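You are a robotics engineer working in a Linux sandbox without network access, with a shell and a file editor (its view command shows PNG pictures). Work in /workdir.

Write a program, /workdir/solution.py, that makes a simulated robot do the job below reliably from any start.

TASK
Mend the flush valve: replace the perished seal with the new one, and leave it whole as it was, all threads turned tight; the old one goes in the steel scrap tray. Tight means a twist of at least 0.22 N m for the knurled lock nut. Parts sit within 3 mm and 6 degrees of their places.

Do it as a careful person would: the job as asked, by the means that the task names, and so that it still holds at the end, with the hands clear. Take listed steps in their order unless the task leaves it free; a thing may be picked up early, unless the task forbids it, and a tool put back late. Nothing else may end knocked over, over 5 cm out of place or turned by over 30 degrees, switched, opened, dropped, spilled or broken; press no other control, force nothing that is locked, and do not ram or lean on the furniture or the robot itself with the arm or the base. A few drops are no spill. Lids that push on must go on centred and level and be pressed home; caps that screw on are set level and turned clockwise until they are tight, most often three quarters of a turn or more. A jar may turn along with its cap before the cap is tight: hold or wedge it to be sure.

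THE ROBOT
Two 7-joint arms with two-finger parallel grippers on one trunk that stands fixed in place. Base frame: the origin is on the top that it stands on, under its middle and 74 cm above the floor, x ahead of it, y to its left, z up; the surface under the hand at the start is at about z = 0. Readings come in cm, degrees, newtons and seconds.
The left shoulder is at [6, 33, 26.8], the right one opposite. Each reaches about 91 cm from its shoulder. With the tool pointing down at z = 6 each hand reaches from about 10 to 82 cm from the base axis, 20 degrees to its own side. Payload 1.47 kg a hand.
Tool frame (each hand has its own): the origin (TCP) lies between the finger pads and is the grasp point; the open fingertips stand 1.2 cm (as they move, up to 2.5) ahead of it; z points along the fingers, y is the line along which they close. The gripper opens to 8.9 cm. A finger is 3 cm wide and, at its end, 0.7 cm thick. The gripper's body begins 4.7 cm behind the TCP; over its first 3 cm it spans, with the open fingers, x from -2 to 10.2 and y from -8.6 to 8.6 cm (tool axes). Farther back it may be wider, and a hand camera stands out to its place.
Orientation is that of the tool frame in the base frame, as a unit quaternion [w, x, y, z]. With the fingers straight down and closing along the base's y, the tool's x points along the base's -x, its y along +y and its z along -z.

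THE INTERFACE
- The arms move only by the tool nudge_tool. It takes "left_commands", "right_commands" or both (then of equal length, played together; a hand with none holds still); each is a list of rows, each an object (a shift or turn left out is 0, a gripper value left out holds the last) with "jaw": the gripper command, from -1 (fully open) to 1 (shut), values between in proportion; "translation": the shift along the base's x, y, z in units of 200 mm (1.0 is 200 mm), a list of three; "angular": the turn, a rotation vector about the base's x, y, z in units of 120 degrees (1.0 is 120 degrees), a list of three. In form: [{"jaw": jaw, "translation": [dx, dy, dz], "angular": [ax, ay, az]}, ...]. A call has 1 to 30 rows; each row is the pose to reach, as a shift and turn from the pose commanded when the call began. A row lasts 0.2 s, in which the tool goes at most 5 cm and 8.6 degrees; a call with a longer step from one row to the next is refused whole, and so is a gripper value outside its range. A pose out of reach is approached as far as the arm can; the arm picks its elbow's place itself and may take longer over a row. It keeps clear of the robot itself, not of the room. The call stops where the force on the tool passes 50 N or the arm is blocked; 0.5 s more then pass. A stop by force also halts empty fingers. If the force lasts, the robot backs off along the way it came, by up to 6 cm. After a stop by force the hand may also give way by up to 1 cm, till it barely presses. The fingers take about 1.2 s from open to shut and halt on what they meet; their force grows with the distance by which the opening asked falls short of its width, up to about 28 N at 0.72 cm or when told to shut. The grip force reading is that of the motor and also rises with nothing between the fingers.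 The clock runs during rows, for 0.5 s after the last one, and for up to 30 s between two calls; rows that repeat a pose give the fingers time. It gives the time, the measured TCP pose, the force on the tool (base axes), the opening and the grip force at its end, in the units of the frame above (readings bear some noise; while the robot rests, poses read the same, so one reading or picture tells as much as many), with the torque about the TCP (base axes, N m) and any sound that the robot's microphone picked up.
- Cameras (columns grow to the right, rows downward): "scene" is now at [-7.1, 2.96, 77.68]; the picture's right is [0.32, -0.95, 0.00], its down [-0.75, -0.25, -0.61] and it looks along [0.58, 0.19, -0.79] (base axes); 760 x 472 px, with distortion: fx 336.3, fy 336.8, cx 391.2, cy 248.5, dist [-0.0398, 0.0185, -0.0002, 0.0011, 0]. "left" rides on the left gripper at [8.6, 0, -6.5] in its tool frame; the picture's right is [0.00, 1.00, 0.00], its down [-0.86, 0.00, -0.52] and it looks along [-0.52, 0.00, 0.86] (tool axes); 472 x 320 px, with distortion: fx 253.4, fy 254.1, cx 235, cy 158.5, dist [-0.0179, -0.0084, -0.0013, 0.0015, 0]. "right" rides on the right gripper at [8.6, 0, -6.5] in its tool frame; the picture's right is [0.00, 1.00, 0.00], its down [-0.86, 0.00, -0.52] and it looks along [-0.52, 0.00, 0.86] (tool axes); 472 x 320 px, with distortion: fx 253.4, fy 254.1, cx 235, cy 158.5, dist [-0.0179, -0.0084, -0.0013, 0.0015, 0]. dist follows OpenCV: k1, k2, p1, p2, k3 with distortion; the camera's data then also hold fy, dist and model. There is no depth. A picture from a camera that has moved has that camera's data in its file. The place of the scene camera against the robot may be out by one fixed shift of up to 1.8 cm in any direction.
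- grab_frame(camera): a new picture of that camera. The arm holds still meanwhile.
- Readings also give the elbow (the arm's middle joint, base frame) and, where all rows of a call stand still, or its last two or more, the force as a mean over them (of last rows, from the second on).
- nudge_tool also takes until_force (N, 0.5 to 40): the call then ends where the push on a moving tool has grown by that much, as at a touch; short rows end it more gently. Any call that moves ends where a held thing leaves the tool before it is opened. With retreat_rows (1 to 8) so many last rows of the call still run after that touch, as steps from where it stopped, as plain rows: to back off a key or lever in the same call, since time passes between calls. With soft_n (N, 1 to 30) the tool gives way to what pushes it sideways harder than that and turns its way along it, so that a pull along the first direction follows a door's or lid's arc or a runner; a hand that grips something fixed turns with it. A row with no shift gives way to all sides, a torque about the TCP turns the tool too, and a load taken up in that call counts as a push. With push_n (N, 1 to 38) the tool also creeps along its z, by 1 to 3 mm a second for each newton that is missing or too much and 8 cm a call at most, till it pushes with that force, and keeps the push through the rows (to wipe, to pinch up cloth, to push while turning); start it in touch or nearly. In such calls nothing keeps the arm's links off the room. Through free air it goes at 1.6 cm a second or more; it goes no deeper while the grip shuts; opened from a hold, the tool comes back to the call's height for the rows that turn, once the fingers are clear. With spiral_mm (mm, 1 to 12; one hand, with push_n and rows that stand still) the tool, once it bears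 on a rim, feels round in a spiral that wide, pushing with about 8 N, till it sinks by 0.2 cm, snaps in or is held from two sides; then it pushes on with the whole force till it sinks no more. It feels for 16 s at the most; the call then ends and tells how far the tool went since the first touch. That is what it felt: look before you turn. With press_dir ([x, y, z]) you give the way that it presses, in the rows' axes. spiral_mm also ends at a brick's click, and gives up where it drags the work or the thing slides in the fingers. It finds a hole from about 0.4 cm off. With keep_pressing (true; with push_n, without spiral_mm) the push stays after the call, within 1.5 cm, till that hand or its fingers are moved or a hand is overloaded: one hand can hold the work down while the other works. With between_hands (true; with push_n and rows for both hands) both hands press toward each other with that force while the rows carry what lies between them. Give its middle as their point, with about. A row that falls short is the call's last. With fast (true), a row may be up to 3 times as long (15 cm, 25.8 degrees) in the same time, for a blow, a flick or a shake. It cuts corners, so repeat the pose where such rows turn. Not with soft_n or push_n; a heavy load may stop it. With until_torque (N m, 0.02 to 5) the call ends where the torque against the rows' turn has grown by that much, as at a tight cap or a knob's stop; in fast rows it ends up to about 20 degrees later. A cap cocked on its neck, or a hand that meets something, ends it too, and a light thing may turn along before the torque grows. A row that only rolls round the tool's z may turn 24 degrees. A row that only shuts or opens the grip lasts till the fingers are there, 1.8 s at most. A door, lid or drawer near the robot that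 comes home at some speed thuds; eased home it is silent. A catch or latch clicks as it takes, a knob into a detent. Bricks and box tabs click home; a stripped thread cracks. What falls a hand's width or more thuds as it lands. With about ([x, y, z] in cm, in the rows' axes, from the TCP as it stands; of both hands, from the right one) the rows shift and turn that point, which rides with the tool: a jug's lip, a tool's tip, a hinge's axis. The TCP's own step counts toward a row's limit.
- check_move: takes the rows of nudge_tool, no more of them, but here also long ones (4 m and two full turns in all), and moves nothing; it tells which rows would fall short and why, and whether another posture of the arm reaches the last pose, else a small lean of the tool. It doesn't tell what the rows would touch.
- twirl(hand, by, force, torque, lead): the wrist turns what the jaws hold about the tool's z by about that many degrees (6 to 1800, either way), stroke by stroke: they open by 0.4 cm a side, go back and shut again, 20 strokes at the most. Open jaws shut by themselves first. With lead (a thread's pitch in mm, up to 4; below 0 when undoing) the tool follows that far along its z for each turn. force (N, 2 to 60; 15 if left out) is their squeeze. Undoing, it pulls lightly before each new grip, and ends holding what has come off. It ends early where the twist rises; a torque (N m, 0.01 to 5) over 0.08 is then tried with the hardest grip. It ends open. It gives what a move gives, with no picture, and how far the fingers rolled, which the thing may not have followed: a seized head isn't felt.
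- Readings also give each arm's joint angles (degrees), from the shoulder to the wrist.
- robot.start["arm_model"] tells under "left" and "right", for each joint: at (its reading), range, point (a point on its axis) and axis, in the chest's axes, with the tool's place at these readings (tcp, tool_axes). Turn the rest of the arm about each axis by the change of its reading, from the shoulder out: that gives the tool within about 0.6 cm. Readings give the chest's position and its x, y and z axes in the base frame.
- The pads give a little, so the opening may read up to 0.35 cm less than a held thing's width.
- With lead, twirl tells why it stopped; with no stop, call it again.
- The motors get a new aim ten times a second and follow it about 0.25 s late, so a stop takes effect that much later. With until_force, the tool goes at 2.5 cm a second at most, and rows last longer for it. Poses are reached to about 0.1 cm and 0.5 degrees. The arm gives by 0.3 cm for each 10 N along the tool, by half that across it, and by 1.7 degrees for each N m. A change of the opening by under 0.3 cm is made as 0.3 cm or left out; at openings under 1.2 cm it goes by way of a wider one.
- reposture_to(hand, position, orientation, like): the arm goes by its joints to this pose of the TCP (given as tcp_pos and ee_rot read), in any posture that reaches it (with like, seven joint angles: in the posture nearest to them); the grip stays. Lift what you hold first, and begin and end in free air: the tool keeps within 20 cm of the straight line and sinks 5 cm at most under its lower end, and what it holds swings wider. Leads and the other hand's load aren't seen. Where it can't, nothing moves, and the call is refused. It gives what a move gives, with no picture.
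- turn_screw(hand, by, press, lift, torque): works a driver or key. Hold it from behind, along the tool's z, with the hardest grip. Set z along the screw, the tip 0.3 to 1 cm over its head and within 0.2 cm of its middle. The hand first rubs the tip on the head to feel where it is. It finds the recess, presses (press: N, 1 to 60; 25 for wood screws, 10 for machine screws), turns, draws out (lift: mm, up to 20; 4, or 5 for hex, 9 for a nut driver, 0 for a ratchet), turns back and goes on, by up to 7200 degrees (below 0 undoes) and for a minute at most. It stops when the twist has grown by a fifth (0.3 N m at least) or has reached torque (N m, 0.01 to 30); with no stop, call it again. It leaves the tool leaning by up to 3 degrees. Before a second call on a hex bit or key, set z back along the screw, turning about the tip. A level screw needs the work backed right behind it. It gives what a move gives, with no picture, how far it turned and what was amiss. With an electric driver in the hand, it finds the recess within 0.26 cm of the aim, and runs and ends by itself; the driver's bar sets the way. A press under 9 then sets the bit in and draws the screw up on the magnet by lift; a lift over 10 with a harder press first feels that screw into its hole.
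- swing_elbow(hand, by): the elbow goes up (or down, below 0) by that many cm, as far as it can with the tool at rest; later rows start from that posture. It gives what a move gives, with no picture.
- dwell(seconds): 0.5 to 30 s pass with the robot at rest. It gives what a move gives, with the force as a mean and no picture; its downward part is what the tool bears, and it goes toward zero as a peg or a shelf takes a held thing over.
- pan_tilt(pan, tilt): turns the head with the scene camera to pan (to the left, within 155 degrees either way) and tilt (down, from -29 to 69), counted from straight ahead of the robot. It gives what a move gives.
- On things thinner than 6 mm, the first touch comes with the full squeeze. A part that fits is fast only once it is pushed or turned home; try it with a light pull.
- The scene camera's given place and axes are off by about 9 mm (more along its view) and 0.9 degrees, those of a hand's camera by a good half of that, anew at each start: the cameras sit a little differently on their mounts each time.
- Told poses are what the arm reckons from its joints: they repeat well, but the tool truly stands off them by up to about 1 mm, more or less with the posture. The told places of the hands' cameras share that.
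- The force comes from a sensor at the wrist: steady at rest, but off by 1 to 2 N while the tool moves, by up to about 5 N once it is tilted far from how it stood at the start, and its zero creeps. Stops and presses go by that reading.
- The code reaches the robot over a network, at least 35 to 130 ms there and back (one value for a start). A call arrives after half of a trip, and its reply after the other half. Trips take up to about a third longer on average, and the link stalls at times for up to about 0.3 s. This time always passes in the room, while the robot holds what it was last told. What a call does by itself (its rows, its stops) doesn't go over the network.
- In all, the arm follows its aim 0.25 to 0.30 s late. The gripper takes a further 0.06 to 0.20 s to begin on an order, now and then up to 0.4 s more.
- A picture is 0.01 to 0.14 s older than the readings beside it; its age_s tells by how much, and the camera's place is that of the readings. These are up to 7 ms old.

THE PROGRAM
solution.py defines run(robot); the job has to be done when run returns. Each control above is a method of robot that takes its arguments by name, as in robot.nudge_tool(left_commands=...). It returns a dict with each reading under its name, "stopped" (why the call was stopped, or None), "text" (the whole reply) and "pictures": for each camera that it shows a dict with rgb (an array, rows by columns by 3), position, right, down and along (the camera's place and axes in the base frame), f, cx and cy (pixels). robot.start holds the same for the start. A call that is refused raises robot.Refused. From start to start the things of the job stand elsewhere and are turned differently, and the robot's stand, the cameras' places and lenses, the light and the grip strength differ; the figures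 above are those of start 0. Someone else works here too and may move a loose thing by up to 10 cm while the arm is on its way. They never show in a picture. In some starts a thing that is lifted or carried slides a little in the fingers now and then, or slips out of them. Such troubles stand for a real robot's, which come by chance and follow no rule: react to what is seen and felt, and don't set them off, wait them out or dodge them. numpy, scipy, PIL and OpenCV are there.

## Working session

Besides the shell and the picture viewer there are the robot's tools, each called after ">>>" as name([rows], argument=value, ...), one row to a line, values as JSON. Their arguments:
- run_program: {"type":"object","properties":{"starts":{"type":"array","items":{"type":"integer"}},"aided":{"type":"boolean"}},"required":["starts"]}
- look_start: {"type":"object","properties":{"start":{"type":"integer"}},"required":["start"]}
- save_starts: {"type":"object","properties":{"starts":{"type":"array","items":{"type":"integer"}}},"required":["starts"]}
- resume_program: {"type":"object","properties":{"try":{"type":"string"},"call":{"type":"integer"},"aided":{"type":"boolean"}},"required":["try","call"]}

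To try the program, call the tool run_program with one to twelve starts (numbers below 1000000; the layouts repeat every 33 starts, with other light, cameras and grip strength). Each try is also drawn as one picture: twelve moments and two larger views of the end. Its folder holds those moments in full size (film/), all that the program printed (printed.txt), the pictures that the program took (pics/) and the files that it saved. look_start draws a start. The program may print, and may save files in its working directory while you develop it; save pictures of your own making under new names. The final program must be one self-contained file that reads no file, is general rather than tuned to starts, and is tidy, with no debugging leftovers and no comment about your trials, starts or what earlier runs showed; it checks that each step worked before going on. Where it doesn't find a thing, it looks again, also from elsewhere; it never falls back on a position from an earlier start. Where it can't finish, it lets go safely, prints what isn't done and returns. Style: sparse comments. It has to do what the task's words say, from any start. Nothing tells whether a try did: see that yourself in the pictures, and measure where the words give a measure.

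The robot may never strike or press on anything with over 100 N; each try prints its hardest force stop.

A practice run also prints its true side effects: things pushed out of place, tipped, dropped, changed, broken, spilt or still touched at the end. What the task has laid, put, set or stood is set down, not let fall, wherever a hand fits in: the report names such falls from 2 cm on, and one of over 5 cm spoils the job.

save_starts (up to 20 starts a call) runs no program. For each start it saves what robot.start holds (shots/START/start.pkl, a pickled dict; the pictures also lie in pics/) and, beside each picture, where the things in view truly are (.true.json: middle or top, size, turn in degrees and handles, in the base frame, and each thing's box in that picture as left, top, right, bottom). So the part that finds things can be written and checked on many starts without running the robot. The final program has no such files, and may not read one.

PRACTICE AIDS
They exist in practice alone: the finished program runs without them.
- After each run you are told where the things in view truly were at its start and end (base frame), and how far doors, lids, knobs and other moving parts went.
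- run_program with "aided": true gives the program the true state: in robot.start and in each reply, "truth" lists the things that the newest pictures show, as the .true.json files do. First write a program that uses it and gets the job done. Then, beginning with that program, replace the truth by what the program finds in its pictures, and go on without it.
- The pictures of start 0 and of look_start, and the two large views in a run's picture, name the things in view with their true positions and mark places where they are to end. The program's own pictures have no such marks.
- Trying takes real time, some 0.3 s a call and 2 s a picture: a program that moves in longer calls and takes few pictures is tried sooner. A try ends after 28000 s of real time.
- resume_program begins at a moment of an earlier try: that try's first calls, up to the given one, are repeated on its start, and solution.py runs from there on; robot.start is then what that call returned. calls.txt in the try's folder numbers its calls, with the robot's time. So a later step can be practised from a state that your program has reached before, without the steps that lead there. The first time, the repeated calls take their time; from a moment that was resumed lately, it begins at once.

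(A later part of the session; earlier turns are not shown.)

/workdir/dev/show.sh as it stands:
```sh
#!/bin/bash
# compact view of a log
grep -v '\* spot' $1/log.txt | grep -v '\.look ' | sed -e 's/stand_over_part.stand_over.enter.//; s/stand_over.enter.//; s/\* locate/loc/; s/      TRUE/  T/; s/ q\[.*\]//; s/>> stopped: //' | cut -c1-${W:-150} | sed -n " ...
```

```bash
cd /workdir && cat src/h_job.py
```

```text
LEAD = 0.15 / 360
ROLL_SPREAD = 4.7
TIGHT, TWIST_AIM = 0.22, 0.34
DETOUR = 100.0
SLANTS = (30.0, 40.0, 50.0, 65.0, 78.0, 90.0, 102.0, 115.0, 128.0, 140.0, 150.0)
PROBES = np.array([(0, 0), (1, 0), (-1, 0), (0, 1), (0, -1), (2, 0), (-2, 0), (1.3, 1.3), (-1.3, 1.3), (-1.3, -1.3),
                   (1.3, -1.3), (3, 0), (-3, 0)]) * 0.12


class Job(Seeker):
    def __init__(self, robot):
        super().__init__(robot)
        self.nut = Part("lock nut", NUT, 3.3, 1.45, (90.0,))
        self.housing = Part("housing", HOUSING, 5.77, 9.75, (90.0, 76.0, 64.0))
        self.tube = Part("overflow tube", TUBE, 2.39, 7.25, (90.0, 76.0, 64.0))
        self.old = Part("perished seal", OLD_SEAL, 4.68, 0.71, (50.0,))
        # The float may slide along a tube that has fallen over.
        self.tube.guises += [[(2.2, -4.5, -4.0, None), (1.2, -4.0, z, "pale"), (2.15, z, z + 3.6, "blue"),
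                              (1.2, z + 3.6, 4.5, "pale")] for z in np.arange(-3.3, 0.3, 0.7)]
        self.nut_on_rim = Part("lock nut", [(1.67, 0.0, 3.3, None)], 3.3, 1.8, (50.0,))
        self.stack = [self.old, self.tube, self.housing, self.nut]
        self.reserved = None
        self.rest, self.unwound, self.off_centre = np.zeros(3), 0.0, 0.0

    def enlist(self, part, seated):
        (self.stack if seated else self.things).append(part)
        self.restack()

    def unlist(self, part):
        self.stack = [p for p in self.stack if p is not part]
        self.things = [t for t in self.things if t is not part]
        self.restack()

    def restack(self):
        shown = self.stack[self.stack.index(self.housing):] if self.housing in self.stack else self.stack
        self.valve.shape = BASE + [c for part in shown for c in part.seated]

    def underfoot(self, thing):
        """The thing itself, and the seal's board if it stands on or against that."""
        return [thing] + [self.board] * bool(norm(self.board.place - thing.place) < self.board.radius + 1)

    def looks(self, thing):
        """Groups of (height, behind, aside, pitch) to look down at a thing from; a load mustn't hide it."""
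        if self.load in (self.housing, self.tube):
            return [[(ROD_TOP + 2.2 + self.load.hold, 0.0, aside, 90.0) for aside in (-10.0, 10.0)]]
        z = thing.top + 5.5
        return [[(z, 0.0, 0.0, 90.0)], [(z + 2, 3.0, 0.0, 72.0)], [(z + 10, 0.0, 0.0, 90.0)]]

    def part_ways(self, part, thing, bottom, azimuths=AROUND, alone=False):
        """Ways to look down at a thing, tilt the hand, go down to the part's place and lift it clear."""
        skip, ways = self.underfoot(thing), []
        for group in self.looks(thing):
            for look, *stance in group:
                keys = [(at(thing.place, look), *stance)]
                keys += [(at(thing.place, z), part.behind, 0.0, part.pitch)
                         for z in (look, bottom + part.hold, ROD_TOP + 1.8 + part.hold)]
                ways += self.ways(keys, azimuths, part.spread, skip, alone)
            if ways:
                break
        return sorted(ways, key=lambda way: way.cost)

    def tray_ways(self, alone=False):
        keys = [(at(self.tray.place, 17.0), 7.0, 0.0, 60.0)]
        keys += [(at(self.tray.place, z), self.old.behind, 0.0, self.old.pitch) for z in (9.0, 1.4 + self.old.hold)]
        ways = self.ways(keys, AROUND, self.old.spread, [self.tray], alone)
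        for way in ways:
            way.cost += 5 * abs(np.cos(np.radians(way.azimuth - self.tray.yaw)))
        return sorted(ways, key=lambda way: way.cost)

    def rolling_ways(self, alone=False):
        """Ways down to the nut, those first that leave the hand most room to roll there."""
        keys = [(at(self.valve.place, z), 0.0, 0.0, 90.0) for z in (ROD_TOP + 5.5, self.nut.seat + self.nut.hold)]
        ways = self.ways(keys, AROUND[::2], ROLL_SPREAD, [self.valve], alone)
        if not ways:
            return []
        postures = np.array([way.postures[-1] for way in ways])
        rooms = sum(self.roll_room(postures, sign, ROLL_SPREAD, [self.valve], alone) for sign in (-1, 1))
        for way, room in zip(ways, rooms):
            way.cost = 0.3 * way.cost + 8000 / (room + 1)
        return sorted((way for way, room in zip(ways, rooms) if room >= 40), key=lambda way: way.cost)

    def high_ways(self):
        azimuths = [way.azimuth for way in self.rolling_ways()[:4]]
        return self.ways([(at(self.valve.place, 29.0), 0.0, 0.0, 90.0)], azimuths, self.opening())

    def choose_grasp(self, part, thing, alone=False):
        """Settles on the pitch that suits the part where it is and at the valve; gives the ways to it."""
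        options, bottom = [], part.seat if thing is self.valve else part.bottom
        flush = part.thin and thing is part and abs(bottom - PEG_SEAT) > 0.01
        for pitch in part.pitches:
            part.grasp(pitch, flush)
            onward = ways = self.part_ways(part, thing, bottom, alone=alone)
            if thing is not self.valve and len(part.pitches) > 1:
                onward = self.part_ways(part, self.valve, part.seat)
            cost = (ways[0].cost + onward[0].cost) / 2 + 0.6 * (90 - pitch) if ways and onward else np.inf
            options.append((cost, pitch, ways))
        cost, pitch, ways = min(options, key=lambda option: option[0])
        part.grasp(pitch, flush)
        return ways if cost < np.inf else []

    def outlook(self, alone):
        """This hand's best ways to the old seal, the new one, the tray, the housing and the nut."""
        ways = [self.choose_grasp(self.old, self.valve, alone), self.choose_grasp(self.spare, self.spare, alone),
                self.tray_ways(alone), self.choose_grasp(self.housing, self.valve, alone)]
        rolling = all(ways) and self.rolling_ways(alone)
        return [w[0] for w in ways] + rolling[:8] if rolling else None

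    def choose_arm(self):
        self.board.place = self.spare.place
        self.things = [self.valve, self.spare, self.board, self.tray]
        plans = []
        for self.hand in HANDS:
            ways = self.outlook(True)
            if ways:
                plans.append((sum(way.cost for way in ways[:5]), self.hand, ways))
        for _, worker, ways in sorted(plans, key=lambda plan: plan[0]):
            arm = self.arms[worker]
            self.reserved = arm.spheres(np.vstack([way.postures for way in ways[:4]]), 6.0).reshape(-1, 4)
            between = [np.linspace(ways[0].postures[0], way.postures[0], 6) for way in ways[1:3]]
            swept = arm.spheres(np.vstack([way.postures[::3] for way in ways] + between), 6.0)[:, 5:].reshape(-1, 4)
            self.hand = HANDS[1 - HANDS.index(worker)]
            self.park(swept)
            self.hand = worker
            if self.outlook(False):
                return
        raise Failed("neither arm has a clear way to the valve, the new seal and the tray")

    def park(self, swept):
        postures = np.vstack([self.posture(), self.high_postures(90.0, AROUND[::4])])
        gap, overhang = self.clearance(postures, self.opening())
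        spheres = self.arms[self.hand].spheres(postures, self.opening())[:, 9:]
        distance = np.array([sphere_gap(s, swept) for s in spheres])
        cost = np.abs(postures - postures[0]).max(1) / 40 - np.minimum(distance, 30) + 0.3 * np.maximum(overhang, 0)
        for i in np.argsort(cost):
            if i == 0 or (gap[i] > 2 and overhang[i] <= max(overhang[0], 16) and self.travel(postures[i])):
                return

    def stand_over(self, thing, plan):
        """Takes the first pose of a planned way and follows the thing till it is seen under the hand."""
        for _ in range(6):
            aim, way = thing.place, self.enter(plan())
            if way is None:
                raise Setback(f"no clear way to the {thing.name}")
            trusted, thing.just_found = thing.just_found, False
            if self.locate(thing) or trusted:
                if norm(thing.place - aim) < 1.5:
                    return way.azimuth
            elif isinstance(thing, Part):
                raise Setback(f"the {thing.name} isn't where it was left")
            else:
                self.search(thing)
            self.chart()
        raise Setback(f"the {thing.name} doesn't stay in one place")

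    def stand_over_part(self, part, thing, bottom):
        def plan():
            first = part.azimuth or 0.0
            ways = self.part_ways(part, thing, bottom, first + AROUND)
            keep_turn = part.azimuth is not None and part in (self.housing, self.tube)
            return sorted(ways, key=lambda way: way.cost + 40 * (keep_turn and way.azimuth != first))

        return self.stand_over(thing, plan)

    def lower(self, z, step=1.0):
        """Goes down to height z; tells whether it met something on the way."""
        last = np.inf
        for _ in range(6):
            if not self.go_to_height(z, step=step, until_force=3.0):
                return False
            if self.aim[2] < z + 0.75 or self.aim[2] > last - 0.15:
                break
            last = self.aim[2]
        return True

    def touch_down(self, part, level):
        """Lowers the held part onto a surface; gives how far above the expected height it met something."""
        z = level + max(part.hold, finger_depth(part.width, part.pitch))
        self.go_to_height(z + 3.2)
        self.rest = self.read("force")
        touched = self.lower(z - 0.5, 0.4) or self.lower(z - 1.5, 0.4)
        return self.position()[2] - z if touched else np.inf

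    def bear(self, push=0.0):
        """The shift after which the hand pushes straight down with this force."""
        return self.give(self.read("force") - self.rest - push * UP)

    def roll(self, angle, rate=24.0, start=0.0, lead=0.0, before=(), **options):
        count = max(1, int(np.ceil(abs(angle) / rate)))
        rows = [(start + lead * turned * UP, turned * UP, None) for turned in np.linspace(0, angle, count + 1)[1:]]
        return self.rows(list(before) + rows, **options)

    def stroke(self, angle, rate, push, **options):
        """Turns the nut along its thread under a push that keeps the loose valve from turning with it."""
        azimuth, down, sign = azimuth_of(self.axes()), self.bear(push), np.sign(angle)
        stopped = self.roll(angle, rate, down, LEAD, [(down / 2, 0, None), (down, 0, None)], **options)
        self.unwound += sign * ((sign * (azimuth_of(self.axes()) - azimuth) + 5) % 360 - 5)
        return stopped

    def long_stroke(self, angle, rate, **options):
        """The sideways force after the first bit of the turn shows how far off centre the pads hold the nut."""
        first, forward = np.sign(angle) * min(abs(angle), 72.0), heading(azimuth_of(self.axes()))
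        if self.stroke(first, rate, 10.0, **options):
            return True
        sweep, yielded = forward - turn(first * UP) @ forward, self.give(at(self.read("force") - self.rest, 0))
        self.off_centre += np.clip(0.6 * yielded @ sweep / max(sweep @ sweep, 1.0), -0.08, 0.08)
        self.off_centre = np.clip(self.off_centre, -0.25, 0.25)
        return abs(angle - first) > 5 and self.stroke(angle - first, rate, 10.0, **options)

    def free_roll(self, sign):
        return self.roll_room(self.posture()[None], sign, ROLL_SPREAD, [self.valve])[0]

    def measure_valve(self):
        """Views from all round the valve show how the hand's camera sits, and then where the valve stands."""
        mount = self.mounts[self.hand]
        for attempt in range(4):
            mount[:] = 0
            self.stand_over(self.valve, self.high_ways)
            self.stand_over(self.valve, self.rolling_ways)
            views, places = [], []
            for leg in range(3):
                self.roll(self.free_roll(1) if leg == 0 else -self.free_roll(-1) / (3 - leg))
                views.append(self.look())
                self.room.carve(views[-1], self.valve)
                if self.locate(self.valve, views[-1]):
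                    places.append(self.valve.place)
            if len(places) == 3 and np.ptp(places, axis=0).max() < 3.0:
                self.valve.place, sharpness = calibrate(views, self.valve.shape, np.mean(places, 0))
                if sharpness > 0.82 - 0.04 * attempt and np.abs(mount).max() < 2.5:
                    return self.chart()
        raise Failed("the valve can't be measured")

    def follow_valve(self):
        """Measures the valve again; a small change is mostly the picture's own error."""
        known = self.valve.place
        found = self.locate(self.valve)
        if norm(self.valve.place - known) < 0.2:
            self.valve.place = 0.65 * known + 0.35 * self.valve.place
        return found

    def nut_height(self):
        return self.nut.seat + self.nut.hold + np.clip(LEAD * self.unwound, 0, 0.93)

    def shut_on(self, part):
        self.grip(0)
        return -(0.5 if part.flush else 0.3) < self.opening() - part.width < 0.3

    def regrip(self, sign):
        """Opens, rolls back as far as there is room, and shuts on the nut again."""
        ease = self.bear()
        self.roll(-sign * self.free_roll(-sign), start=ease, before=[(ease, 0, None), (ease, 0, ROLL_SPREAD)])
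        if self.free_roll(sign) >= 40 and self.follow_valve() and norm(self.valve.place - self.aim[:2]) < 0.9:
            azimuth = azimuth_of(self.axes())
            self.move(at(self.valve.place, self.nut_height()) + self.off_centre * heading(azimuth), hand_axes(azimuth))
            self.rest = self.read("force")
            if self.shut_on(self.nut):
                return
        self.grip(self.nut.spread)
        self.go_to_height(ROD_TOP + 5.5)
        self.reach_nut(sign)

    def on_thread(self):
        """Pulls the nut a little: while it is on the thread, the valve's weight hangs on it."""
        self.rows([(self.bear(), 0, None)])
        z = self.aim[2]
        for pull in (0.15, 0.3, 0.5, 1.0):
            self.go_to_height(z + pull)
            if self.push() - self.rest[2] < -1.5:
                self.go_to_height(z, step=0.3)
                return True
        return False

    def reach_nut(self, sign):
        for _ in range(4):
            known = self.valve.place
            self.stand_over(self.valve, self.rolling_ways)
            if norm(self.valve.place - known) < 0.2:
                self.valve.place = known
            self.move(at(self.valve.place, ROD_TOP + 3.5), width=ROLL_SPREAD + 0.5)
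            if not self.lower(self.nut_height()):
                self.roll(-sign * self.free_roll(-sign), before=[(0, 0, ROLL_SPREAD)])
                self.rest = self.read("force")
                if self.shut_on(self.nut):
                    return
            self.grip(self.nut.spread + 1)
            self.go_to_height(ROD_TOP + 5.5)
        raise Setback("the lock nut can't be gripped")

    def unscrew(self):
        self.reach_nut(1)
        for _ in range(70):
            if self.unwound < 45:
                self.stroke(min(self.free_roll(1), 50.0), 6.0, 18.0)
< truncated lines 295-366 >
...offset = way.cost + 0.12 * abs(pitch - 90) + 0.5 * abs(bank), (point - pose[:3]) @ spin
                held.hold, held.behind = offset @ upright[:, 2] + part.length / 2, -offset @ upright @ forward
                held.onward = 190.0 - held.pitch if part is self.nut_on_rim else None
                if held.pitch < 190 and hold + (body[:, :3] @ hand_axes(0.0, held.pitch)[2] - body[:, 3]).min() > 0:
                    yield cost + 0.12 * abs(held.pitch - 90), way, point, held
                if abs(tilt - 90) < 15 and part is not self.nut_on_rim:
                    size = np.hypot(part.radius, part.length / 2)
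                    lying = Part(part.name, [(size, 0.0, 2 * part.radius, None)], part.width, part.radius, (pitch,))
                    lying.hold, lying.behind = part.radius + offset[2], -offset @ forward
                    lying.onward = 140.0 if change < 0 else 60.0
                    yield cost + DETOUR, way, point, lying

    def pick_up(self, part, poses, floor=0.0):
        """Takes a part that lies, leans or stands in a tight place, so that it can be stood on a free spot."""
        options = sorted((o for pose in poses for o in self.slanted_grasps(part, pose, floor)), key=lambda o: o[0])
        direct, moving = [o for o in options if o[0] < DETOUR], [o for o in options if o[0] >= DETOUR]
        for _, way, point, held in direct[:10] + moving[:6]:
            self.load = held
            spots = self.set_down_ways(held, 1)
            self.load = None
            if not (spots and self.travel(way.postures[0])):
                continue
            self.grip(part.spread + 0.6)
            self.go_to_height(point[2] + 2 * part.radius + 4)
            if not self.close_in(held, point[2]):
                raise Setback(f"the {part.name} can't be gripped")
            if held.seated is part.seated:
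                vars(part).update(vars(held), azimuth=part.azimuth_at_valve)
                return self.lift(part, point[2] + 16.0)
            self.lift(held, point[2] + 16.0)
            self.set_aside(held)
            self.unlist(held)
            part.place = held.place
            raise Setback(f"the {part.name} had to be laid where there is more room")
        raise Setback(f"the {part.name} lies where the hand can't take it")

    def recover(self, part, attempt):
        """Finds a part that has gone astray and makes it ready to be taken; tells whether it needs taking."""
        # Small parts are easily mistaken, so a doubtful match counts only once the rod has been tried.
        least = 0.72 if part.length < 2 and part not in self.stack else 0.58
        if part in self.stack:
            part.place = self.valve.place
        self.unlist(part)
        if self.opening() < part.spread - 0.3:
            self.grip(part.spread)
        self.go_to_height(max(self.aim[2], 30.0))
        self.grip(8.9)
        pose, guise = self.hunt(part, least)
        if pose is None:
            # What shows nowhere on the table has most likely slid back down the rod.
            self.enlist(part, True)
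            return True
        if part is self.old and self.in_tray(pose) and (attempt > 2 or pose[3:].any()):
            return False
        poses = [pose]
        if part.length < 2 and pose[3:].any():
            # Both faces of a flat part look alike.
            poses.append(end_for_end(pose))
            poses = [p for p in poses if lean_axes(p)[:, 2] @ (UP + 0.8 * part.facing) > -0.3]
            pose = poses[0]
        part.place, part.azimuth = pose[:2], None
        tilt, bottom = norm(pose[3:]), pose[2] - part.length / 2
        on_rod = norm(pose[:2] - self.valve.place) < 1.2 and tilt < 15
        levels = [0.0, PEG_SEAT] if part is self.spare else [0.0]
        part.shape = standing(part.seated, next((z for z in levels if abs(bottom - z) < 0.35), bottom))
        if on_rod and (abs(bottom - part.seat) < 0.8 or part is self.nut):
            self.enlist(part, True)
        elif tilt < 8 and not on_rod and self.choose_grasp(part, part):
            part.just_found = True
            self.enlist(part, False)
        else:
            self.pick_up(part, poses, body_of(guise)[2] + part.length / 2 + 0.3 if part is self.tube else 0.0)
        return True

    def stand_on_rim(self, nut):
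        """Gives the held nut the first half of a turn over, and notes which way its lower face then looks."""
        self.set_aside(nut)
        self.unlist(nut)
        wheel = self.nut_on_rim
        wheel.place = nut.place
        self.pick_up(wheel, [poses_at(nut.place, nut.length / 2, 90 * heading(a)[:2]) for a in AROUND[::2]])
        self.set_aside(wheel)
        self.unlist(wheel)
        nut.place, nut.facing = wheel.place, heading(wheel.azimuth) * np.sign(90 - wheel.pitch)

    def let_go(self, height):
        """Eases the push off, opens and rises to the height."""
        part, self.load = self.load, None
        ease = np.clip(self.bear(0.5)[2], 0, 0.6) * UP
        self.rows([(ease, 0, None), (ease, 0, part.width + 1.3)] + [(ease, 0, None)] * 3)
        if self.opening() < part.width + 0.6:
            self.grip(part.width + 1.6)
        self.go_to_height(height)

    def free_spots(self, part):
        room = self.room
        good = room.bare > part.radius + 3.0
        places, cost = room.cells[good], 1.5 * np.maximum(10 - room.bare[good], 0)
        cost += np.maximum(norm(places - self.valve.place), 17)
        for thing in self.things:
            spare = norm(places - thing.place) - thing.radius - part.radius
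            cost += np.where(spare < 4.5, 1e3, 2 * np.maximum(9 - spare, 0))
        tried = []
        for place in places[np.argsort(cost)][:(cost < 1e3).sum()]:
            spot = Thing("free spot", standing(part.seated), place)
            if all(norm(place - p) > 4 for p in tried) and spot.gap(self.reserved).min() > 3.5:
                tried.append(place)
                yield spot

    def can_take_from(self, part, spot):
        twin, load, self.load = copy.copy(part), self.load, None
        twin.place, twin.shape = spot.place, spot.shape
        ways = self.choose_grasp(twin, twin)
        self.load = load
        return bool(ways)

    def set_down_ways(self, part, wanted):
        options = []
        for count, spot in zip(range(80), self.free_spots(part)):
            lowest = max(part.hold, finger_depth(part.width, part.pitch))
            keys = [(at(spot.place, z), part.behind, 0.0, part.pitch) for z in (ROD_TOP + 1.8 + part.hold, lowest)]
            if part.onward:
                keys.append((at(spot.place, lowest + 0.3), part.behind, 0.0, part.onward))
            ways = self.ways(keys, AROUND[::2], part.spread)
            if ways and (part.onward or part.pitch in part.pitches or self.can_take_from(part, spot)):
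                options.append((ways[0].cost + 0.4 * count, ways[0]))
            if len(options) >= wanted:
                break
        return [option[1] for option in sorted(options, key=lambda option: option[0])]

    def set_aside(self, part):
        for count, way in enumerate(self.set_down_ways(part, 8)):
            if not self.travel(way.postures[0]):
                continue
            carry = self.aim
            if self.touch_down(part, 0.0) < (1.2 if count == 0 else 3.0):
                part.place = (self.position() + part.behind * heading(way.azimuth))[:2]
                part.shape = standing(part.seated)
                part.azimuth_at_valve, part.azimuth = part.azimuth, way.azimuth
                self.enlist(part, False)
                return self.let_go(part.top + 5.5)
            self.move(carry)
        raise Failed(f"no free spot for the {part.name}")

    def discard(self, part):
        for _ in range(4):
            azimuth = self.stand_over(self.tray, self.tray_ways)
            above = at(self.tray.place, 8.0) - part.behind * heading(azimuth)
            self.move(above, hand_axes(azimuth, part.pitch))
            if self.touch_down(part, TRAY_FLOOR) < 0.9:
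                return self.let_go(14.0)
            self.move(at(above, 12.0))
        raise Setback("the perished seal can't be laid in the tray")

    def thread_on(self, part, azimuth, bottom, slack):
        """Lowers the held part over the rod, feeling round where it catches: "rests", "caught" or "sinks"."""
        axes, forward = hand_axes(azimuth, part.pitch), heading(azimuth)
        centre = at(self.valve.place, 0) - part.behind * forward
        height, goal = ROD_TOP + 1.8 + part.hold, bottom + part.hold
        self.move(at(centre, height + 0.5), axes)
        self.rest = self.read("force")
        outcome = "caught"
        for along, across in PROBES:
            self.move(at(centre + along * forward + across * np.cross(UP, forward), height), axes)
            stages = ((ROD_TOP - 0.8 + part.hold, 0.3), (goal + 3.6, 1.0), (goal - 0.6, 0.35))
            if not any(self.lower(z, step) for z, step in stages if goal - 0.6 <= z < self.aim[2]):
                outcome = "sinks"
                break
            if self.position()[2] < goal + slack:
                return "rests"
            height = self.position()[2] + 0.4
        self.go_to_height(ROD_TOP + 2.5 + part.hold)
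        return outcome

    def turn_as_taken(self, part, azimuth):
        """Turns the hand so that the part goes back the way round that it was, if there is room; gives the azimuth."""
        keys = [(at(self.valve.place, z + part.hold), part.behind, 0.0, part.pitch) for z in (ROD_TOP + 5.0, part.seat)]
        ways = self.ways(keys, [part.azimuth], part.spread, [self.valve])
        if not ways:
            return azimuth
        if not self.enter(ways):
            part.azimuth = None
            raise Setback("no clear way to the valve")
        return part.azimuth

    def refit(self, part):
        part.azimuth = part.azimuth_at_valve
        for attempt in range(2):
            known = self.valve.place
            azimuth = self.stand_over_part(part, self.valve, part.seat)
            if attempt == 0 and norm(self.valve.place - known) < 0.3:
                self.valve.place = known
            if part.azimuth not in (None, azimuth) and not part.thin:
                azimuth = self.turn_as_taken(part, azimuth)
            if self.thread_on(part, azimuth, part.seat, 1.4) == "rests":
                self.let_go(ROD_TOP + 5.5)
                self.enlist(part, True)
                self.move(at(self.valve.place, ROD_TOP + 5.5), hand_axes(azimuth))
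                if not self.locate(self.valve):
                    raise Setback(f"the {part.name} isn't seen in its place")
                return
        raise Setback(f"the {part.name} doesn't go over the rod")

    def tighten(self):
        """Twists in small steps under a firm push; gives the best twist."""
        zero, best, height = self.read("moment")[2], 0.0, self.position()[2]
        down, room = self.bear(18.0), self.free_roll(-1)
        self.rows([(down / 2, 0, None), (down, 0, None)])
        for step in range(int(min(room, 56) / 4)):
            self.roll(-4.0, 2.0, 0.6 * self.bear(18.0))
            best = max(best, self.read("moment")[2] - zero)
            if best >= TWIST_AIM or (step > 4 and best < 0.08) or self.position()[2] < height - 0.7:
                break
        return best

    def screw_on(self, part):
        known = self.valve.place
        azimuth = self.stand_over(self.valve, self.rolling_ways)
        if norm(self.valve.place - known) < 0.3:
            self.valve.place = known
        outcome = self.thread_on(part, azimuth, part.seat + 0.9, 0.45)
        if outcome == "sinks":
            self.stand_on_rim(part)
            raise Setback("the thread doesn't take the lock nut this way up")
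        if outcome == "caught":
            raise Setback("the lock nut doesn't go onto the rod")
        self.load = None
        self.enlist(part, True)
        self.unwound, best = 0.93 / LEAD, 0.0
        for _ in range(70):
            angle = self.free_roll(-1)
            rate = 24.0 if self.unwound - angle > 400 else 12.0
            stopped = self.long_stroke(-angle, rate, until_torque=0.16)
            if stopped:
                self.regrip(-1)
                best = max(best, self.tighten())
            if best >= TWIST_AIM or self.unwound < -360 * 4:
                break
            self.regrip(-1)
        ease = self.bear()
        self.rows([(ease, 0, None), (ease, 0, part.spread)])
        self.go_to_height(ROD_TOP + 5.5)
        self.unwound = max(self.unwound, 0.0)
        if best < TIGHT:
            raise Setback("the lock nut isn't tight")
        if self.unwound > 360 * 2.5:
            raise Setback("the lock nut binds before it is down")

    def shift(self, part, put):
        """Takes a part and puts it where it belongs; after a setback it is found, stood up and taken afresh."""
        problem = None
        for attempt in range(7):
            try:
                if problem and not self.load and not self.recover(part, attempt):
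                    return None
                if self.load and put != self.set_aside:
                    self.set_aside(part)
                if not self.load:
                    self.take(part)
                return put(part)
            except Setback as setback:
                problem = setback
                print("Trying again:", problem)
        raise problem

    def prepare(self):
        self.survey()
        self.choose_arm()
        self.face(self.valve.place)
        self.measure_valve()

    def withdraw(self):
        """Sets down what the hand holds, opens it and takes it up out of the way."""
        try:
            if self.load:
                self.set_aside(self.load)
        except Failed:
            if self.load:
                self.lower(self.load.hold - 1.0)
        self.load = None
        if self.read("grip_force") > 5:
            self.rows([(0, 0, min(self.opening() + 2.0, 8.9))])
        self.go_to_height(max(self.aim[2], 30.0))

    def mend(self):
        """Gives the steps that are left undone."""
        steps = [(f"take off the {part.name}", part, self.set_aside) for part in (self.nut, self.housing, self.tube)]
        steps += [("lay the perished seal in the scrap tray", self.old, self.discard)]
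        steps += [(f"put on the {part.name}", part, self.refit) for part in (self.spare, self.tube, self.housing)]
        steps += [("screw the lock nut on tight", self.nut, self.screw_on)]
        try:
            self.prepare()
            while steps:
                self.shift(*steps[0][1:])
                steps.pop(0)
        except (Failed, self.robot.Refused) as problem:
            print("Stopped:", problem)
        with contextlib.suppress(Failed, self.robot.Refused):
            self.withdraw()
        return [step[0] for step in steps]


def run(robot):
    undone = Job(robot).mend()
    print("Not done: " + "; ".join(undone) if undone else "The seal is replaced and the lock nut is tight.")
```

```bash
cd /workdir && sed -n 290,372p src/h_job.py
```

```text
    def unscrew(self):
        self.reach_nut(1)
        for _ in range(70):
            if self.unwound < 45:
                self.stroke(min(self.free_roll(1), 50.0), 6.0, 18.0)
            self.long_stroke(self.free_roll(1), 24.0)
            if self.unwound > 360 * 4 and not self.on_thread():
                return self.lift(self.nut)
            if self.unwound > 360 * 14:
                break
            self.regrip(1)
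        raise Failed("the lock nut doesn't come off")

    def lift(self, part, height=None):
        bottom, height = self.aim[2], height or ROD_TOP + 1.8 + part.hold
        self.unlist(part)
        self.load, part.place = part, self.aim[:2]
        if self.go_to_height(height, step=2.5) or self.position()[2] < height - 1.0:
            self.lower(bottom)
            self.let_go(height)
            raise Setback(f"the {part.name} doesn't come up")

    def close_in(self, part, z):
        """Goes down round the part and shuts; flush fingers first feel for the surface under it."""
        self.rest = self.read("force")
        touched = self.lower(z + 1.0)
        if not touched:
            touched = self.lower(z - 0.8 * part.flush, 0.25 if part.flush else 1.0)
        if self.position()[2] > z + 0.8:
            return False
        if touched:
            advance = (tip_ahead(part.width) - tip_ahead(self.opening())) * -self.axes()[2, 2]
            self.rows([((self.bear()[2] + advance) * UP, 0, None)])
        if self.shut_on(part):
            return True
        self.grip(part.spread)
        return False

    def take(self, part):
        if part is self.nut and part in self.stack:
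            return self.unscrew()
        for _ in range(2):
            thing, bottom = (self.valve, part.seat) if part in self.stack else (part, part.bottom)
            self.choose_grasp(part, thing)
            part.azimuth = azimuth = self.stand_over_part(part, thing, bottom)
            if part is self.spare and bottom == PEG_SEAT:
                self.board.place = part.place
            look = self.position()[2]
            place = thing.place - part.behind * heading(azimuth)[:2]
            self.move(at(place, look - 1.5), hand_axes(azimuth, part.pitch), part.spread)
            if abs(self.opening() - part.spread) > 0.4:
                self.grip(part.spread)
            self.move(at(place, look - 2.0))
            if self.close_in(part, bottom + part.hold):
                return self.lift(part)
            self.go_to_height(look)
        raise Setback(f"the {part.name} can't be gripped")

    def slanted_grasps(self, part, pose, floor):
        """Yields (cost, way, TCP, held): held is a copy of the part with the grasp set for standing it up, or a
        stand-in for the part as it lies. The fingers stay above the part's own height floor."""
        tilt, upright = norm(pose[3:]), lean_axes(pose)
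        toward = np.degrees(np.arctan2(pose[4], pose[3])) - 90
        sides = [(toward, -tilt), (toward + 180, tilt)] if tilt > 8 else [(a, 0.0) for a in AROUND[::2]]
        banks = (0.0, -20.0, 20.0) if tilt > 50 else (0.0,)
        skip = self.underfoot(part) + [self.valve] * bool(norm(pose[:2] - self.valve.place) < 2.5)
        spread, body = part.spread + 0.6, hand_spheres(part.width)[:-4]
        for (azimuth, change), pitch, bank in itertools.product(sides, SLANTS, banks):
            held, forward, spin = copy.copy(part), heading(azimuth), turn(bank * upright[:, 2])
            held.grasp(pitch + change, part.thin)
            hold = max(held.hold, floor + finger_depth(part.width, held.pitch)) if floor else held.hold
            point = pose[:3] + spin @ upright @ ((hold - part.length / 2) * UP - held.behind * forward)
            lowest = finger_depth(part.width, pitch) + spread / 2 * np.sin(np.radians(abs(bank))) - 0.02 * abs(bank)
            point[2] = max(point[2], lowest + 0.15 * (not part.thin))
            keys = [(at(point, z), 0.0, 0.0, pitch) for z in (point[2] + 16.0, point[2])]
            for way in self.ways(keys, [azimuth], spread, skip, spin=spin)[:1]:
                cost, offset = way.cost + 0.12 * abs(pitch - 90) + 0.5 * abs(bank), (point - pose[:3]) @ spin
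                held.hold, held.behind = offset @ upright[:, 2] + part.length / 2, -offset @ upright @ forward
                held.onward = 190.0 - held.pitch if part is self.nut_on_rim else None
                if held.pitch < 190 and hold + (body[:, :3] @ hand_axes(0.0, held.pitch)[2] - body[:, 3]).min() > 0:
                    yield cost + 0.12 * abs(held.pitch - 90), way, point, held
                if abs(tilt - 90) < 15 and part is not self.nut_on_rim:
                    size = np.hypot(part.radius, part.length / 2)
```

```bash
cd /workdir && cat dev/log.py dev/at.py dev/brief.sh; cat /tmp/opt.py; ls runs | tail -5; ls runs/033*
```

```text
import pickle, sys, time, traceback, os
REPLAY = None
DROP = None
UPTO = None


class Logger:
    SHORT = {'flush valve base': 'base', 'new seal': 'new', 'overflow tube': 'tube', 'valve housing': 'hous',
             'knurled lock nut': 'nut', 'perished seal': 'old', 'scrap': 'tray', 'seal board': 'board'}

    def __init__(s, robot):
        s.r, s.Refused, s.start = robot, robot.Refused, robot.start
        s.record, s.old, s.truth, s.job = [], [], {}, None
        s.file = open('log.txt', 'w')
        if REPLAY:
            s.start, old = pickle.load(open(REPLAY[0], 'rb'))
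            s.old = old[:REPLAY[1]]
        s.state = dict(s.start)
        s.cpu = time.process_time()
        s.note(s.start)

    def say(s, *a):
        print(*a, file=s.file, flush=True)

    def note(s, rep):
        t = rep.get('truth') or []
        if isinstance(t, dict): t = t.get('things', [])
        out = []
        for x in t:
            n = s.SHORT.get(x['name'])
            if n:
                v = (x.get('centre') or x.get('top'), x.get('yaw'), x.get('tilt'))
                if s.truth.get(n) != v: out.append(f'{n}{v[0]}/{v[1]}' + (f'/tilt{v[2]}' if v[2] else ''))
                s.truth[n] = v
        if out: s.say('      TRUE', *out)

    def inject(s, name, kw, names):
        "practice only: let go of the load in mid-carry"
        j = s.job
        if not DROP or not j or not j.load or name not in ('nudge_tool', 'reposture_to'): return None
        if not hasattr(j, 'drops'):
            j.drops, j.rng = [], np.random.default_rng(int(abs(sum(s.start['right_joint angles']) + s.start['pictures']['scene']['cx']) * 100) + DROP.get('seed', 0))
        part, h = j.load, j.hand
        chance = DROP.get(part.name.split()[0], 0) * (1.0 if name == 'reposture_to' else 0.3)
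        where = DROP.get('where', {}).get(part.name.split()[0])
        if 'one' in DROP:
            if not hasattr(j, 'victim'): j.victim = DROP['one'][j.rng.integers(len(DROP['one']))]
            if part.name.split()[0] != j.victim: return None
            chance = 0.45 if 'lift' in names else 0.25 if name == 'reposture_to' else 0.1
        if where: chance = float('.'.join(names).startswith(where))
        if j.drops.count(part.name) >= DROP.get('each', 1) or len(j.drops) >= DROP.get('most', 3) or j.rng.uniform() > chance: return None
        u = j.rng.uniform(0.1, 0.9)
        if name == 'reposture_to':
            q = j.posture() + u * (np.array(kw['like']) - j.posture())
            p, r = j.arms[h].pose(q)
            try: s.r.reposture_to(hand=h, position=p.tolist(), orientation=to_quat(r), like=q.tolist())
            except s.Refused: return None
        else:
            rows = kw[h + '_commands']
            if 'until_force' in kw or len(rows) < 2 or norm(np.array(rows[-1]['translation'])) < 0.15: return None
            s.r.nudge_tool(**{h + '_commands': rows[:max(1, int(u * len(rows)))]})
        j.drops.append(part.name)
        s.r.nudge_tool(**{h + '_commands': [{'jaw': 1 - 2 * (part.width + 1.0) / 8.9}] * 4})
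        rep = s.r.nudge_tool(**{h + '_commands': [{'jaw': 1.0}]})
        rep['stopped'] = 'the held thing left the tool'
        s.say('    ! INJECTED DROP', part.name)
        print('! drop', part.name, 'at', len(s.record) + 1, names[0], np.round(rep[h + '_tcp_pos']))
        return rep

    def __getattr__(s, name):
        def call(**kw):
            cpu = time.process_time() - s.cpu
            names = [f.name for f in traceback.extract_stack()[:-1]]
            names = [n for n in names[names.index('mend') + 1 if 'mend' in names else 0:] if n not in ('call', 'rows', 'shift')]
            n = len(s.record)
            try:
                if n < len(s.old):
                    assert s.old[n][0] == name, (n, name, s.old[n][0])
                    rep = s.old[n][2]
                    if isinstance(rep, str): raise s.Refused(rep)
                else:
                    rep = s.inject(name, kw, names) or getattr(s.r, name)(**kw)
            except s.Refused as e:
                s.record.append((name, kw, str(e)))
                s.say(n + 1, '.'.join(names), 'REFUSED', str(e)[:300])
                s.cpu = time.process_time()
                raise
            s.record.append((name, kw, rep))
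            s.state.update(rep)
            h = kw.get('hand') or ('left' if 'left_commands' in kw else 'right' if 'right_commands' in kw else kw.get('camera'))
            line = f"{n + 1} t={s.state['time']:.1f}" + (f' cpu={cpu:.1f}' if cpu > 0.3 else '') + ' ' + '.'.join(names)
            if name in ('nudge_tool', 'reposture_to'):
                g = lambda k, f: '[' + ' '.join(f % v for v in s.state[h + '_' + k]) + ']'
                line += f" {h[0].upper()} p{g('tcp_pos', '%.2f')} az{azimuth_of(from_quat(s.state[h + '_ee_rot'])):.0f} F{g('force', '%.1f')} Mz{s.state[h + '_moment'][2]:.3f} w{s.state[h + '_opening']:.2f}"
                if name == 'reposture_to': line += f" q{g('joint angles', '%.0f')}"
            elif h: line += ' ' + h
            extra = [l for l in rep['text'].split('\n') if l.strip() and not l.startswith(('left', 'right', 'chest', 'head', 'time', 'hardest', 'stops so'))]
            if name != 'grab_frame' and extra: line += ' >> ' + ' | '.join(extra)[:200]
            s.say(line)
            s.note(rep)
            s.cpu = time.process_time()
            return rep
        return call


def traced(name, show):
    inner = getattr(Job, name)

    def outer(self, *a, **k):
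        r = inner(self, *a, **k)
        self.robot.say('    *', name, show(self, r, *a))
        return r
    outer.__code__ = outer.__code__.replace(co_name='call')
    setattr(Job, name, outer)


R2 = lambda v: None if v is None else np.round(v, 2).tolist()
traced('locate', lambda j, r, t, *a: (t.name, r, R2(t.place)))
traced('spot', lambda j, r, *a: [(t.name[:5], round(float(b), 2), R2(t.place)) for t, b in j.score.items()])
traced('measure_valve', lambda j, r, *a: (R2(j.valve.place), R2(j.mounts[j.hand])))
traced('choose_arm', lambda j, r, *a: j.hand)
traced('sightings', lambda j, r, *a: [(round(float(b), 2), np.round(p, 1).tolist()) for b, p in r[:3]])
traced('fit_part', lambda j, r, *a: (round(float(r[0]), 2), R2(r[1]), r[2] and R2(body_of(r[2])[1])))
traced('touch_down', lambda j, r, p, *a: (R2(r), 'pitch', R2(p.pitch), 'hold', R2(p.hold)))
traced('long_stroke', lambda j, r, *a: R2(j.off_centre))
real_init = Job.__init__


def logged_init(self, robot):
    real_init(self, robot)
    if isinstance(robot, Logger): robot.job = self


Job.__init__ = logged_init
real_run, real_calibrate = run, calibrate


def run(robot):
    log = Logger(robot)

    def calibrate(views, shape, place):
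        r = real_calibrate(views, shape, place)
        log.say('    * calibrate', R2(place), '->', R2(r[0]), round(r[1], 3), R2(views[0].mount))
        return r
    globals()['calibrate'] = calibrate
    if UPTO:
        inner = getattr(Job, UPTO)

        def stop(self, *a):
            inner(self, *a)
            raise SystemExit
        setattr(Job, UPTO, stop)
    t0 = time.time()
    try:
        real_run(log)
    except SystemExit:
        print('stopped after', UPTO)
    except Exception:
        print(traceback.format_exc()[-1500:])
        log.say(traceback.format_exc())
    finally:
        print('calls', len(log.record), 'sim', log.state['time'], 'real', round(time.time() - t0))
        pickle.dump((log.start, log.record), open('replay.pkl', 'wb'))
import os; os.environ['OMP_NUM_THREADS']=os.environ['OPENBLAS_NUM_THREADS']='1'
import pickle,sys,types,io,contextlib
def job_at(folder,n,source=None):
    "replays n calls of a run offline; gives (job, module namespace)"
    g={'__name__':'sol'}; exec(open(source or folder+'/solution.py').read().split('\nimport pickle')[0],g)
    start,rec=pickle.load(open(folder+'/replay.pkl','rb'))
    class Stop(BaseException): pass
    class R:
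        class Refused(Exception): pass
        k=0
        def __getattr__(s,name):
            def call(**kw):
                if s.k>=n: raise Stop
                nm,_,rep=rec[s.k]; assert nm==name,(s.k,nm,name); s.k+=1
                if isinstance(rep,str): raise s.Refused(rep)
                return rep
            return call
    r=R(); r.start=start; j=g['Job'](r)
    try: j.mend()
    except Stop: pass
    return j,g
def why(g,self,keys,azimuths,opening,skip=(),spin=None):
    np=g['np']; norm=g['norm']; heading=g['heading']; hand_axes=g['hand_axes']; sphere_gap=g['sphere_gap']; MAST=g['MAST']
    spin=np.eye(3) if spin is None else spin
    arm, azimuths = self.arms[self.hand], np.asarray(azimuths, float)
    keys = np.array([[*point, behind, pitch] for point, behind, _, pitch in keys]); steps = [keys[0]]
    for a, b in zip(keys, keys[1:]):
        count = int(np.ceil(max(norm(b[:4] - a[:4]) / 4.5, abs(b[4] - a[4]) / 12, 1))); steps += list(np.linspace(a, b, count + 1)[1:])
    index, q = self.reach(steps[0][:3] - steps[0][3] * heading(azimuths), spin@hand_axes(azimuths, steps[0][4]))
    if not len(index): print('unreachable'); return
    azimuths, postures, good = azimuths[index], [q], np.ones(len(q), bool)
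    for step in steps[1:]:
        q, reached = arm.solve(q, step[:3] - step[3] * heading(azimuths), spin@hand_axes(azimuths, step[4]), 6)
        good &= reached & (np.abs(q - postures[-1]).max(1) < 35) & (q[:, 3] > 25); postures.append(q)
    q=np.stack(postures,1); sp=arm.spheres(q,opening); mv=sp[...,5:,:]
    G={'low':8*(mv[...,:-4,2]-mv[...,:-4,3]).min(-1),'over':28-(self.room.beyond(mv)+mv[...,3]).max(-1),'room':self.room.gap(mv[...,3:,:]).min(-1)-1,
       'lim':np.minimum(q-arm.low,arm.high-q).min(-1)-4,'mast':sphere_gap(mv,MAST)-1.2,'self':sphere_gap(sp[...,17:,:],sp[...,:9,:])-.8,'other':sphere_gap(mv,self.body(self.other()))-3}
    for t in self.things:
        if t not in skip: G[t.name]=t.gap(mv).min(-1)-.8
    seen=set()
    for i in np.argsort(azimuths,kind='stable'):
        if azimuths[i] in seen: continue
        seen.add(azimuths[i])
        print(azimuths[i],'ok' if good[i] else 'NOREACH',q[i,-1].round(),{k:round(float(v[i].min()),1) for k,v in G.items() if v[i].min()<0.5})
#!/bin/bash
# brief.sh RUN PATTERN N : the N lines after the first match
W=${W:-135} dev/show.sh runs/$1 | sed -e 's/ t=[0-9.]*//; s/ cpu=[0-9.]*//; s/ Mz[-0-9.]*//; s/go_to_height.move/z/; s/close_views.enter.travel/cv/; s/recover\.//; s/stopped in row.*/STOP/' | awk -v n=$3 "/$2/{f=1} f{print; if(++k>=n) exit}"
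DROP = {'one':['lock','housing','overflow','perished','perished','new','new'],'each':2,'most':2,'seed':5}
033_start41
033_start43
033_start44
033_start46
033_start48
runs/033_start33:
calls.txt
film
film.png
log.txt
pics
printed.txt
replay.pkl
solution.py

runs/033_start35:
calls.txt
film
film.png
log.txt
pics
printed.txt
replay.pkl
solution.py

runs/033_start36:
calls.txt
film
film.png
log.txt
pics
printed.txt
replay.pkl
solution.py

runs/033_start37:
calls.txt
film
film.png
log.txt
pics
printed.txt
replay.pkl
solution.py

runs/033_start38:
calls.txt
film
film.png
log.txt
pics
printed.txt
replay.pkl
solution.py

runs/033_start39:
calls.txt
film
film.png
log.txt
pics
printed.txt
replay.pkl
solution.py

runs/033_start40:
calls.txt
film
film.png
log.txt
pics
printed.txt
replay.pkl
solution.py

runs/033_start41:
calls.txt
film
film.png
log.txt
pics
printed.txt
replay.pkl
solution.py

runs/033_start43:
calls.txt
film
film.png
log.txt
pics
printed.txt
replay.pkl
solution.py

runs/033_start44:
calls.txt
film
film.png
log.txt
pics
printed.txt
replay.pkl
solution.py

runs/033_start46:
calls.txt
film
film.png
log.txt
pics
printed.txt
replay.pkl
solution.py

runs/033_start48:
calls.txt
film
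film.png
log.txt
pics
printed.txt
replay.pkl
solution.py
```

```bash
cd /workdir && cat runs/033_start40/printed.txt | head -30; W=190 dev/brief.sh 033_start40 'INJECTED' 75
```

```text
! drop new seal at 208 refit [ 21. -40.  30.]
Trying again: the new seal slipped out of the fingers
Trying again: no clear way to the new seal
Trying again: no clear way to the new seal
Trying again: no clear way to the new seal
Trying again: no clear way to the new seal
Trying again: no clear way to the new seal
Trying again: no clear way to the new seal
Stopped: no clear way to the new seal
Not done: put on the new seal; put on the overflow tube; put on the housing; screw the lock nut on tight
calls 305 sim 375.6 real 696
    ! INJECTED DROP new seal
208 refit.travel R p[21.05 -39.98 29.59] az-174 F[-0.3 -0.1 0.0] w0.00
  T new[19.2, -35.1, 0.3]/156.0/tilt180
209 grip R p[21.05 -39.98 29.59] az-174 F[-0.4 -0.1 0.3] w5.96
210 z R p[21.05 -39.99 30.00] az-174 F[-0.3 -0.1 -0.3] w5.96
211 grip R p[21.05 -40.00 30.00] az-174 F[-0.3 -0.2 -0.2] w8.83
212 hunt.scout.travel R p[29.14 -39.18 38.01] az-180 F[0.0 -0.2 0.3] w8.83
    * sightings [(1.0, [19.0, -35.1, 0.2, 0.0, 0.0])]
214 hunt.cv R p[18.94 -35.14 20.61] az-150 F[-0.3 0.3 0.3] w8.83
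216 hunt.cv R p[17.34 -44.34 37.14] az178 F[0.0 0.6 -0.5] w8.83
217 hunt.cv R p[19.01 -35.07 20.62] az120 F[-0.4 0.0 0.1] w8.83
    * fit_part (1.07, [19.16, -35.09, 0.25, 0.0, 0.0], -0.25)
219 take.travel REFUSED it found no way there; nothing moved
220 take.travel REFUSED it found no way there; nothing moved
221 take.travel REFUSED it found no way there; nothing moved
222 take.travel REFUSED it found no way there; nothing moved
223 take.travel REFUSED it found no way there; nothing moved
224 take.travel REFUSED it found no way there; nothing moved
225 z R p[18.99 -35.15 30.02] az120 F[0.0 0.1 -0.1] w8.83
226 grip R p[19.00 -35.15 30.02] az120 F[-0.2 0.1 -0.2] w8.83
227 hunt.scout.travel R p[29.17 -39.22 37.94] az135 F[-0.1 0.1 -0.3] w8.83
    * sightings [(1.02, [19.1, -35.0, 0.2, 0.0, 0.0])]
229 hunt.cv R p[19.91 -35.39 27.96] az-169 F[0.1 -0.2 -0.2] w8.83
230 hunt.cv R p[19.08 -35.00 20.60] az-150 F[-0.1 -0.2 -0.2] w8.83
232 hunt.cv R p[18.12 -28.18 27.56] az-176 F[-0.2 0.4 0.1] w8.83
233 hunt.cv R p[19.02 -35.02 20.58] az120 F[0.0 0.2 -0.1] w8.83
    * fit_part (1.07, [19.16, -35.1, 0.25, 0.0, 0.0], -0.25)
235 take.travel REFUSED it found no way there; nothing moved
236 take.travel REFUSED it found no way there; nothing moved
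237 take.travel REFUSED it found no way there; nothing moved
238 take.travel REFUSED it found no way there; nothing moved
239 take.travel REFUSED it found no way there; nothing moved
240 take.travel REFUSED it found no way there; nothing moved
241 z R p[19.05 -35.03 30.04] az120 F[0.1 -0.1 -0.1] w8.83
242 grip R p[19.06 -35.03 29.99] az120 F[-0.2 -0.1 -0.2] w8.83
243 hunt.scout.travel R p[29.20 -39.22 37.99] az135 F[-0.2 0.3 -0.1] w8.83
    * sightings [(1.02, [19.1, -35.1, 0.2, 0.0, 0.0])]
245 hunt.cv R p[20.19 -33.78 38.33] az-174 F[-0.2 0.2 -0.1] w8.83
246 hunt.cv R p[19.04 -35.04 20.59] az-150 F[-0.1 -0.3 -0.4] w8.83
248 hunt.cv R p[18.93 -33.23 28.33] az-151 F[-0.4 0.3 -0.1] w8.83
249 hunt.cv R p[19.02 -35.00 20.58] az120 F[0.0 0.5 0.1] w8.83
    * fit_part (1.07, [19.17, -35.09, 0.25, 0.0, 0.0], -0.25)
251 take.travel REFUSED it found no way there; nothing moved
252 take.travel REFUSED it found no way there; nothing moved
253 take.travel REFUSED it found no way there; nothing moved
254 take.travel REFUSED it found no way there; nothing moved
255 take.travel REFUSED it found no way there; nothing moved
256 take.travel REFUSED it found no way there; nothing moved
257 z R p[18.98 -35.05 30.01] az120 F[0.1 0.0 -0.5] w8.83
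258 grip R p[18.98 -35.05 30.02] az120 F[-0.1 -0.2 -0.2] w8.83
259 hunt.scout.travel R p[29.15 -39.20 37.99] az135 F[0.3 -0.1 -0.3] w8.83
    * sightings [(1.02, [19.0, -35.0, 0.2, 0.0, 0.0])]
261 hunt.cv R p[15.39 -37.42 28.95] az164 F[0.0 0.3 0.1] w8.83
262 hunt.cv R p[19.01 -35.01 20.61] az-150 F[-0.1 0.1 0.1] w8.83
264 hunt.cv R p[22.18 -35.05 33.62] az166 F[-0.3 0.2 0.2] w8.83
265 hunt.cv R p[19.00 -35.05 20.59] az120 F[-0.3 0.0 -0.1] w8.83
    * fit_part (1.07, [19.17, -35.1, 0.25, 0.0, 0.0], -0.25)
267 take.travel REFUSED it found no way there; nothing moved
268 take.travel REFUSED it found no way there; nothing moved
269 take.travel REFUSED it found no way there; nothing moved
270 take.travel REFUSED it found no way there; nothing moved
271 take.travel REFUSED it found no way there; nothing moved
272 take.travel REFUSED it found no way there; nothing moved
273 z R p[18.96 -34.97 30.07] az120 F[-0.1 -0.2 0.3] w8.83
274 grip R p[18.98 -34.96 30.03] az120 F[-0.4 0.1 0.0] w8.83
275 hunt.scout.travel R p[29.16 -39.21 38.05] az135 F[0.1 0.1 0.0] w8.83
    * sightings [(1.02, [19.0, -35.1, 0.2, 0.0, 0.0])]
277 hunt.cv R p[18.73 -33.04 26.38] az-163 F[-0.2 -0.2 0.0] w8.83
278 hunt.cv R p[18.99 -35.08 20.59] az-150 F[0.2 0.0 0.0] w8.83
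280 hunt.cv R p[19.82 -47.46 34.68] az150 F[0.0 0.3 -0.1] w8.83
281 hunt.cv R p[18.97 -35.04 20.59] az120 F[-0.2 -0.1 0.2] w8.83
    * fit_part (1.07, [19.18, -35.08, 0.25, 0.0, 0.0], -0.25)
283 take.travel REFUSED it found no way there; nothing moved
284 take.travel REFUSED it found no way there; nothing moved
285 take.travel REFUSED it found no way there; nothing moved
```

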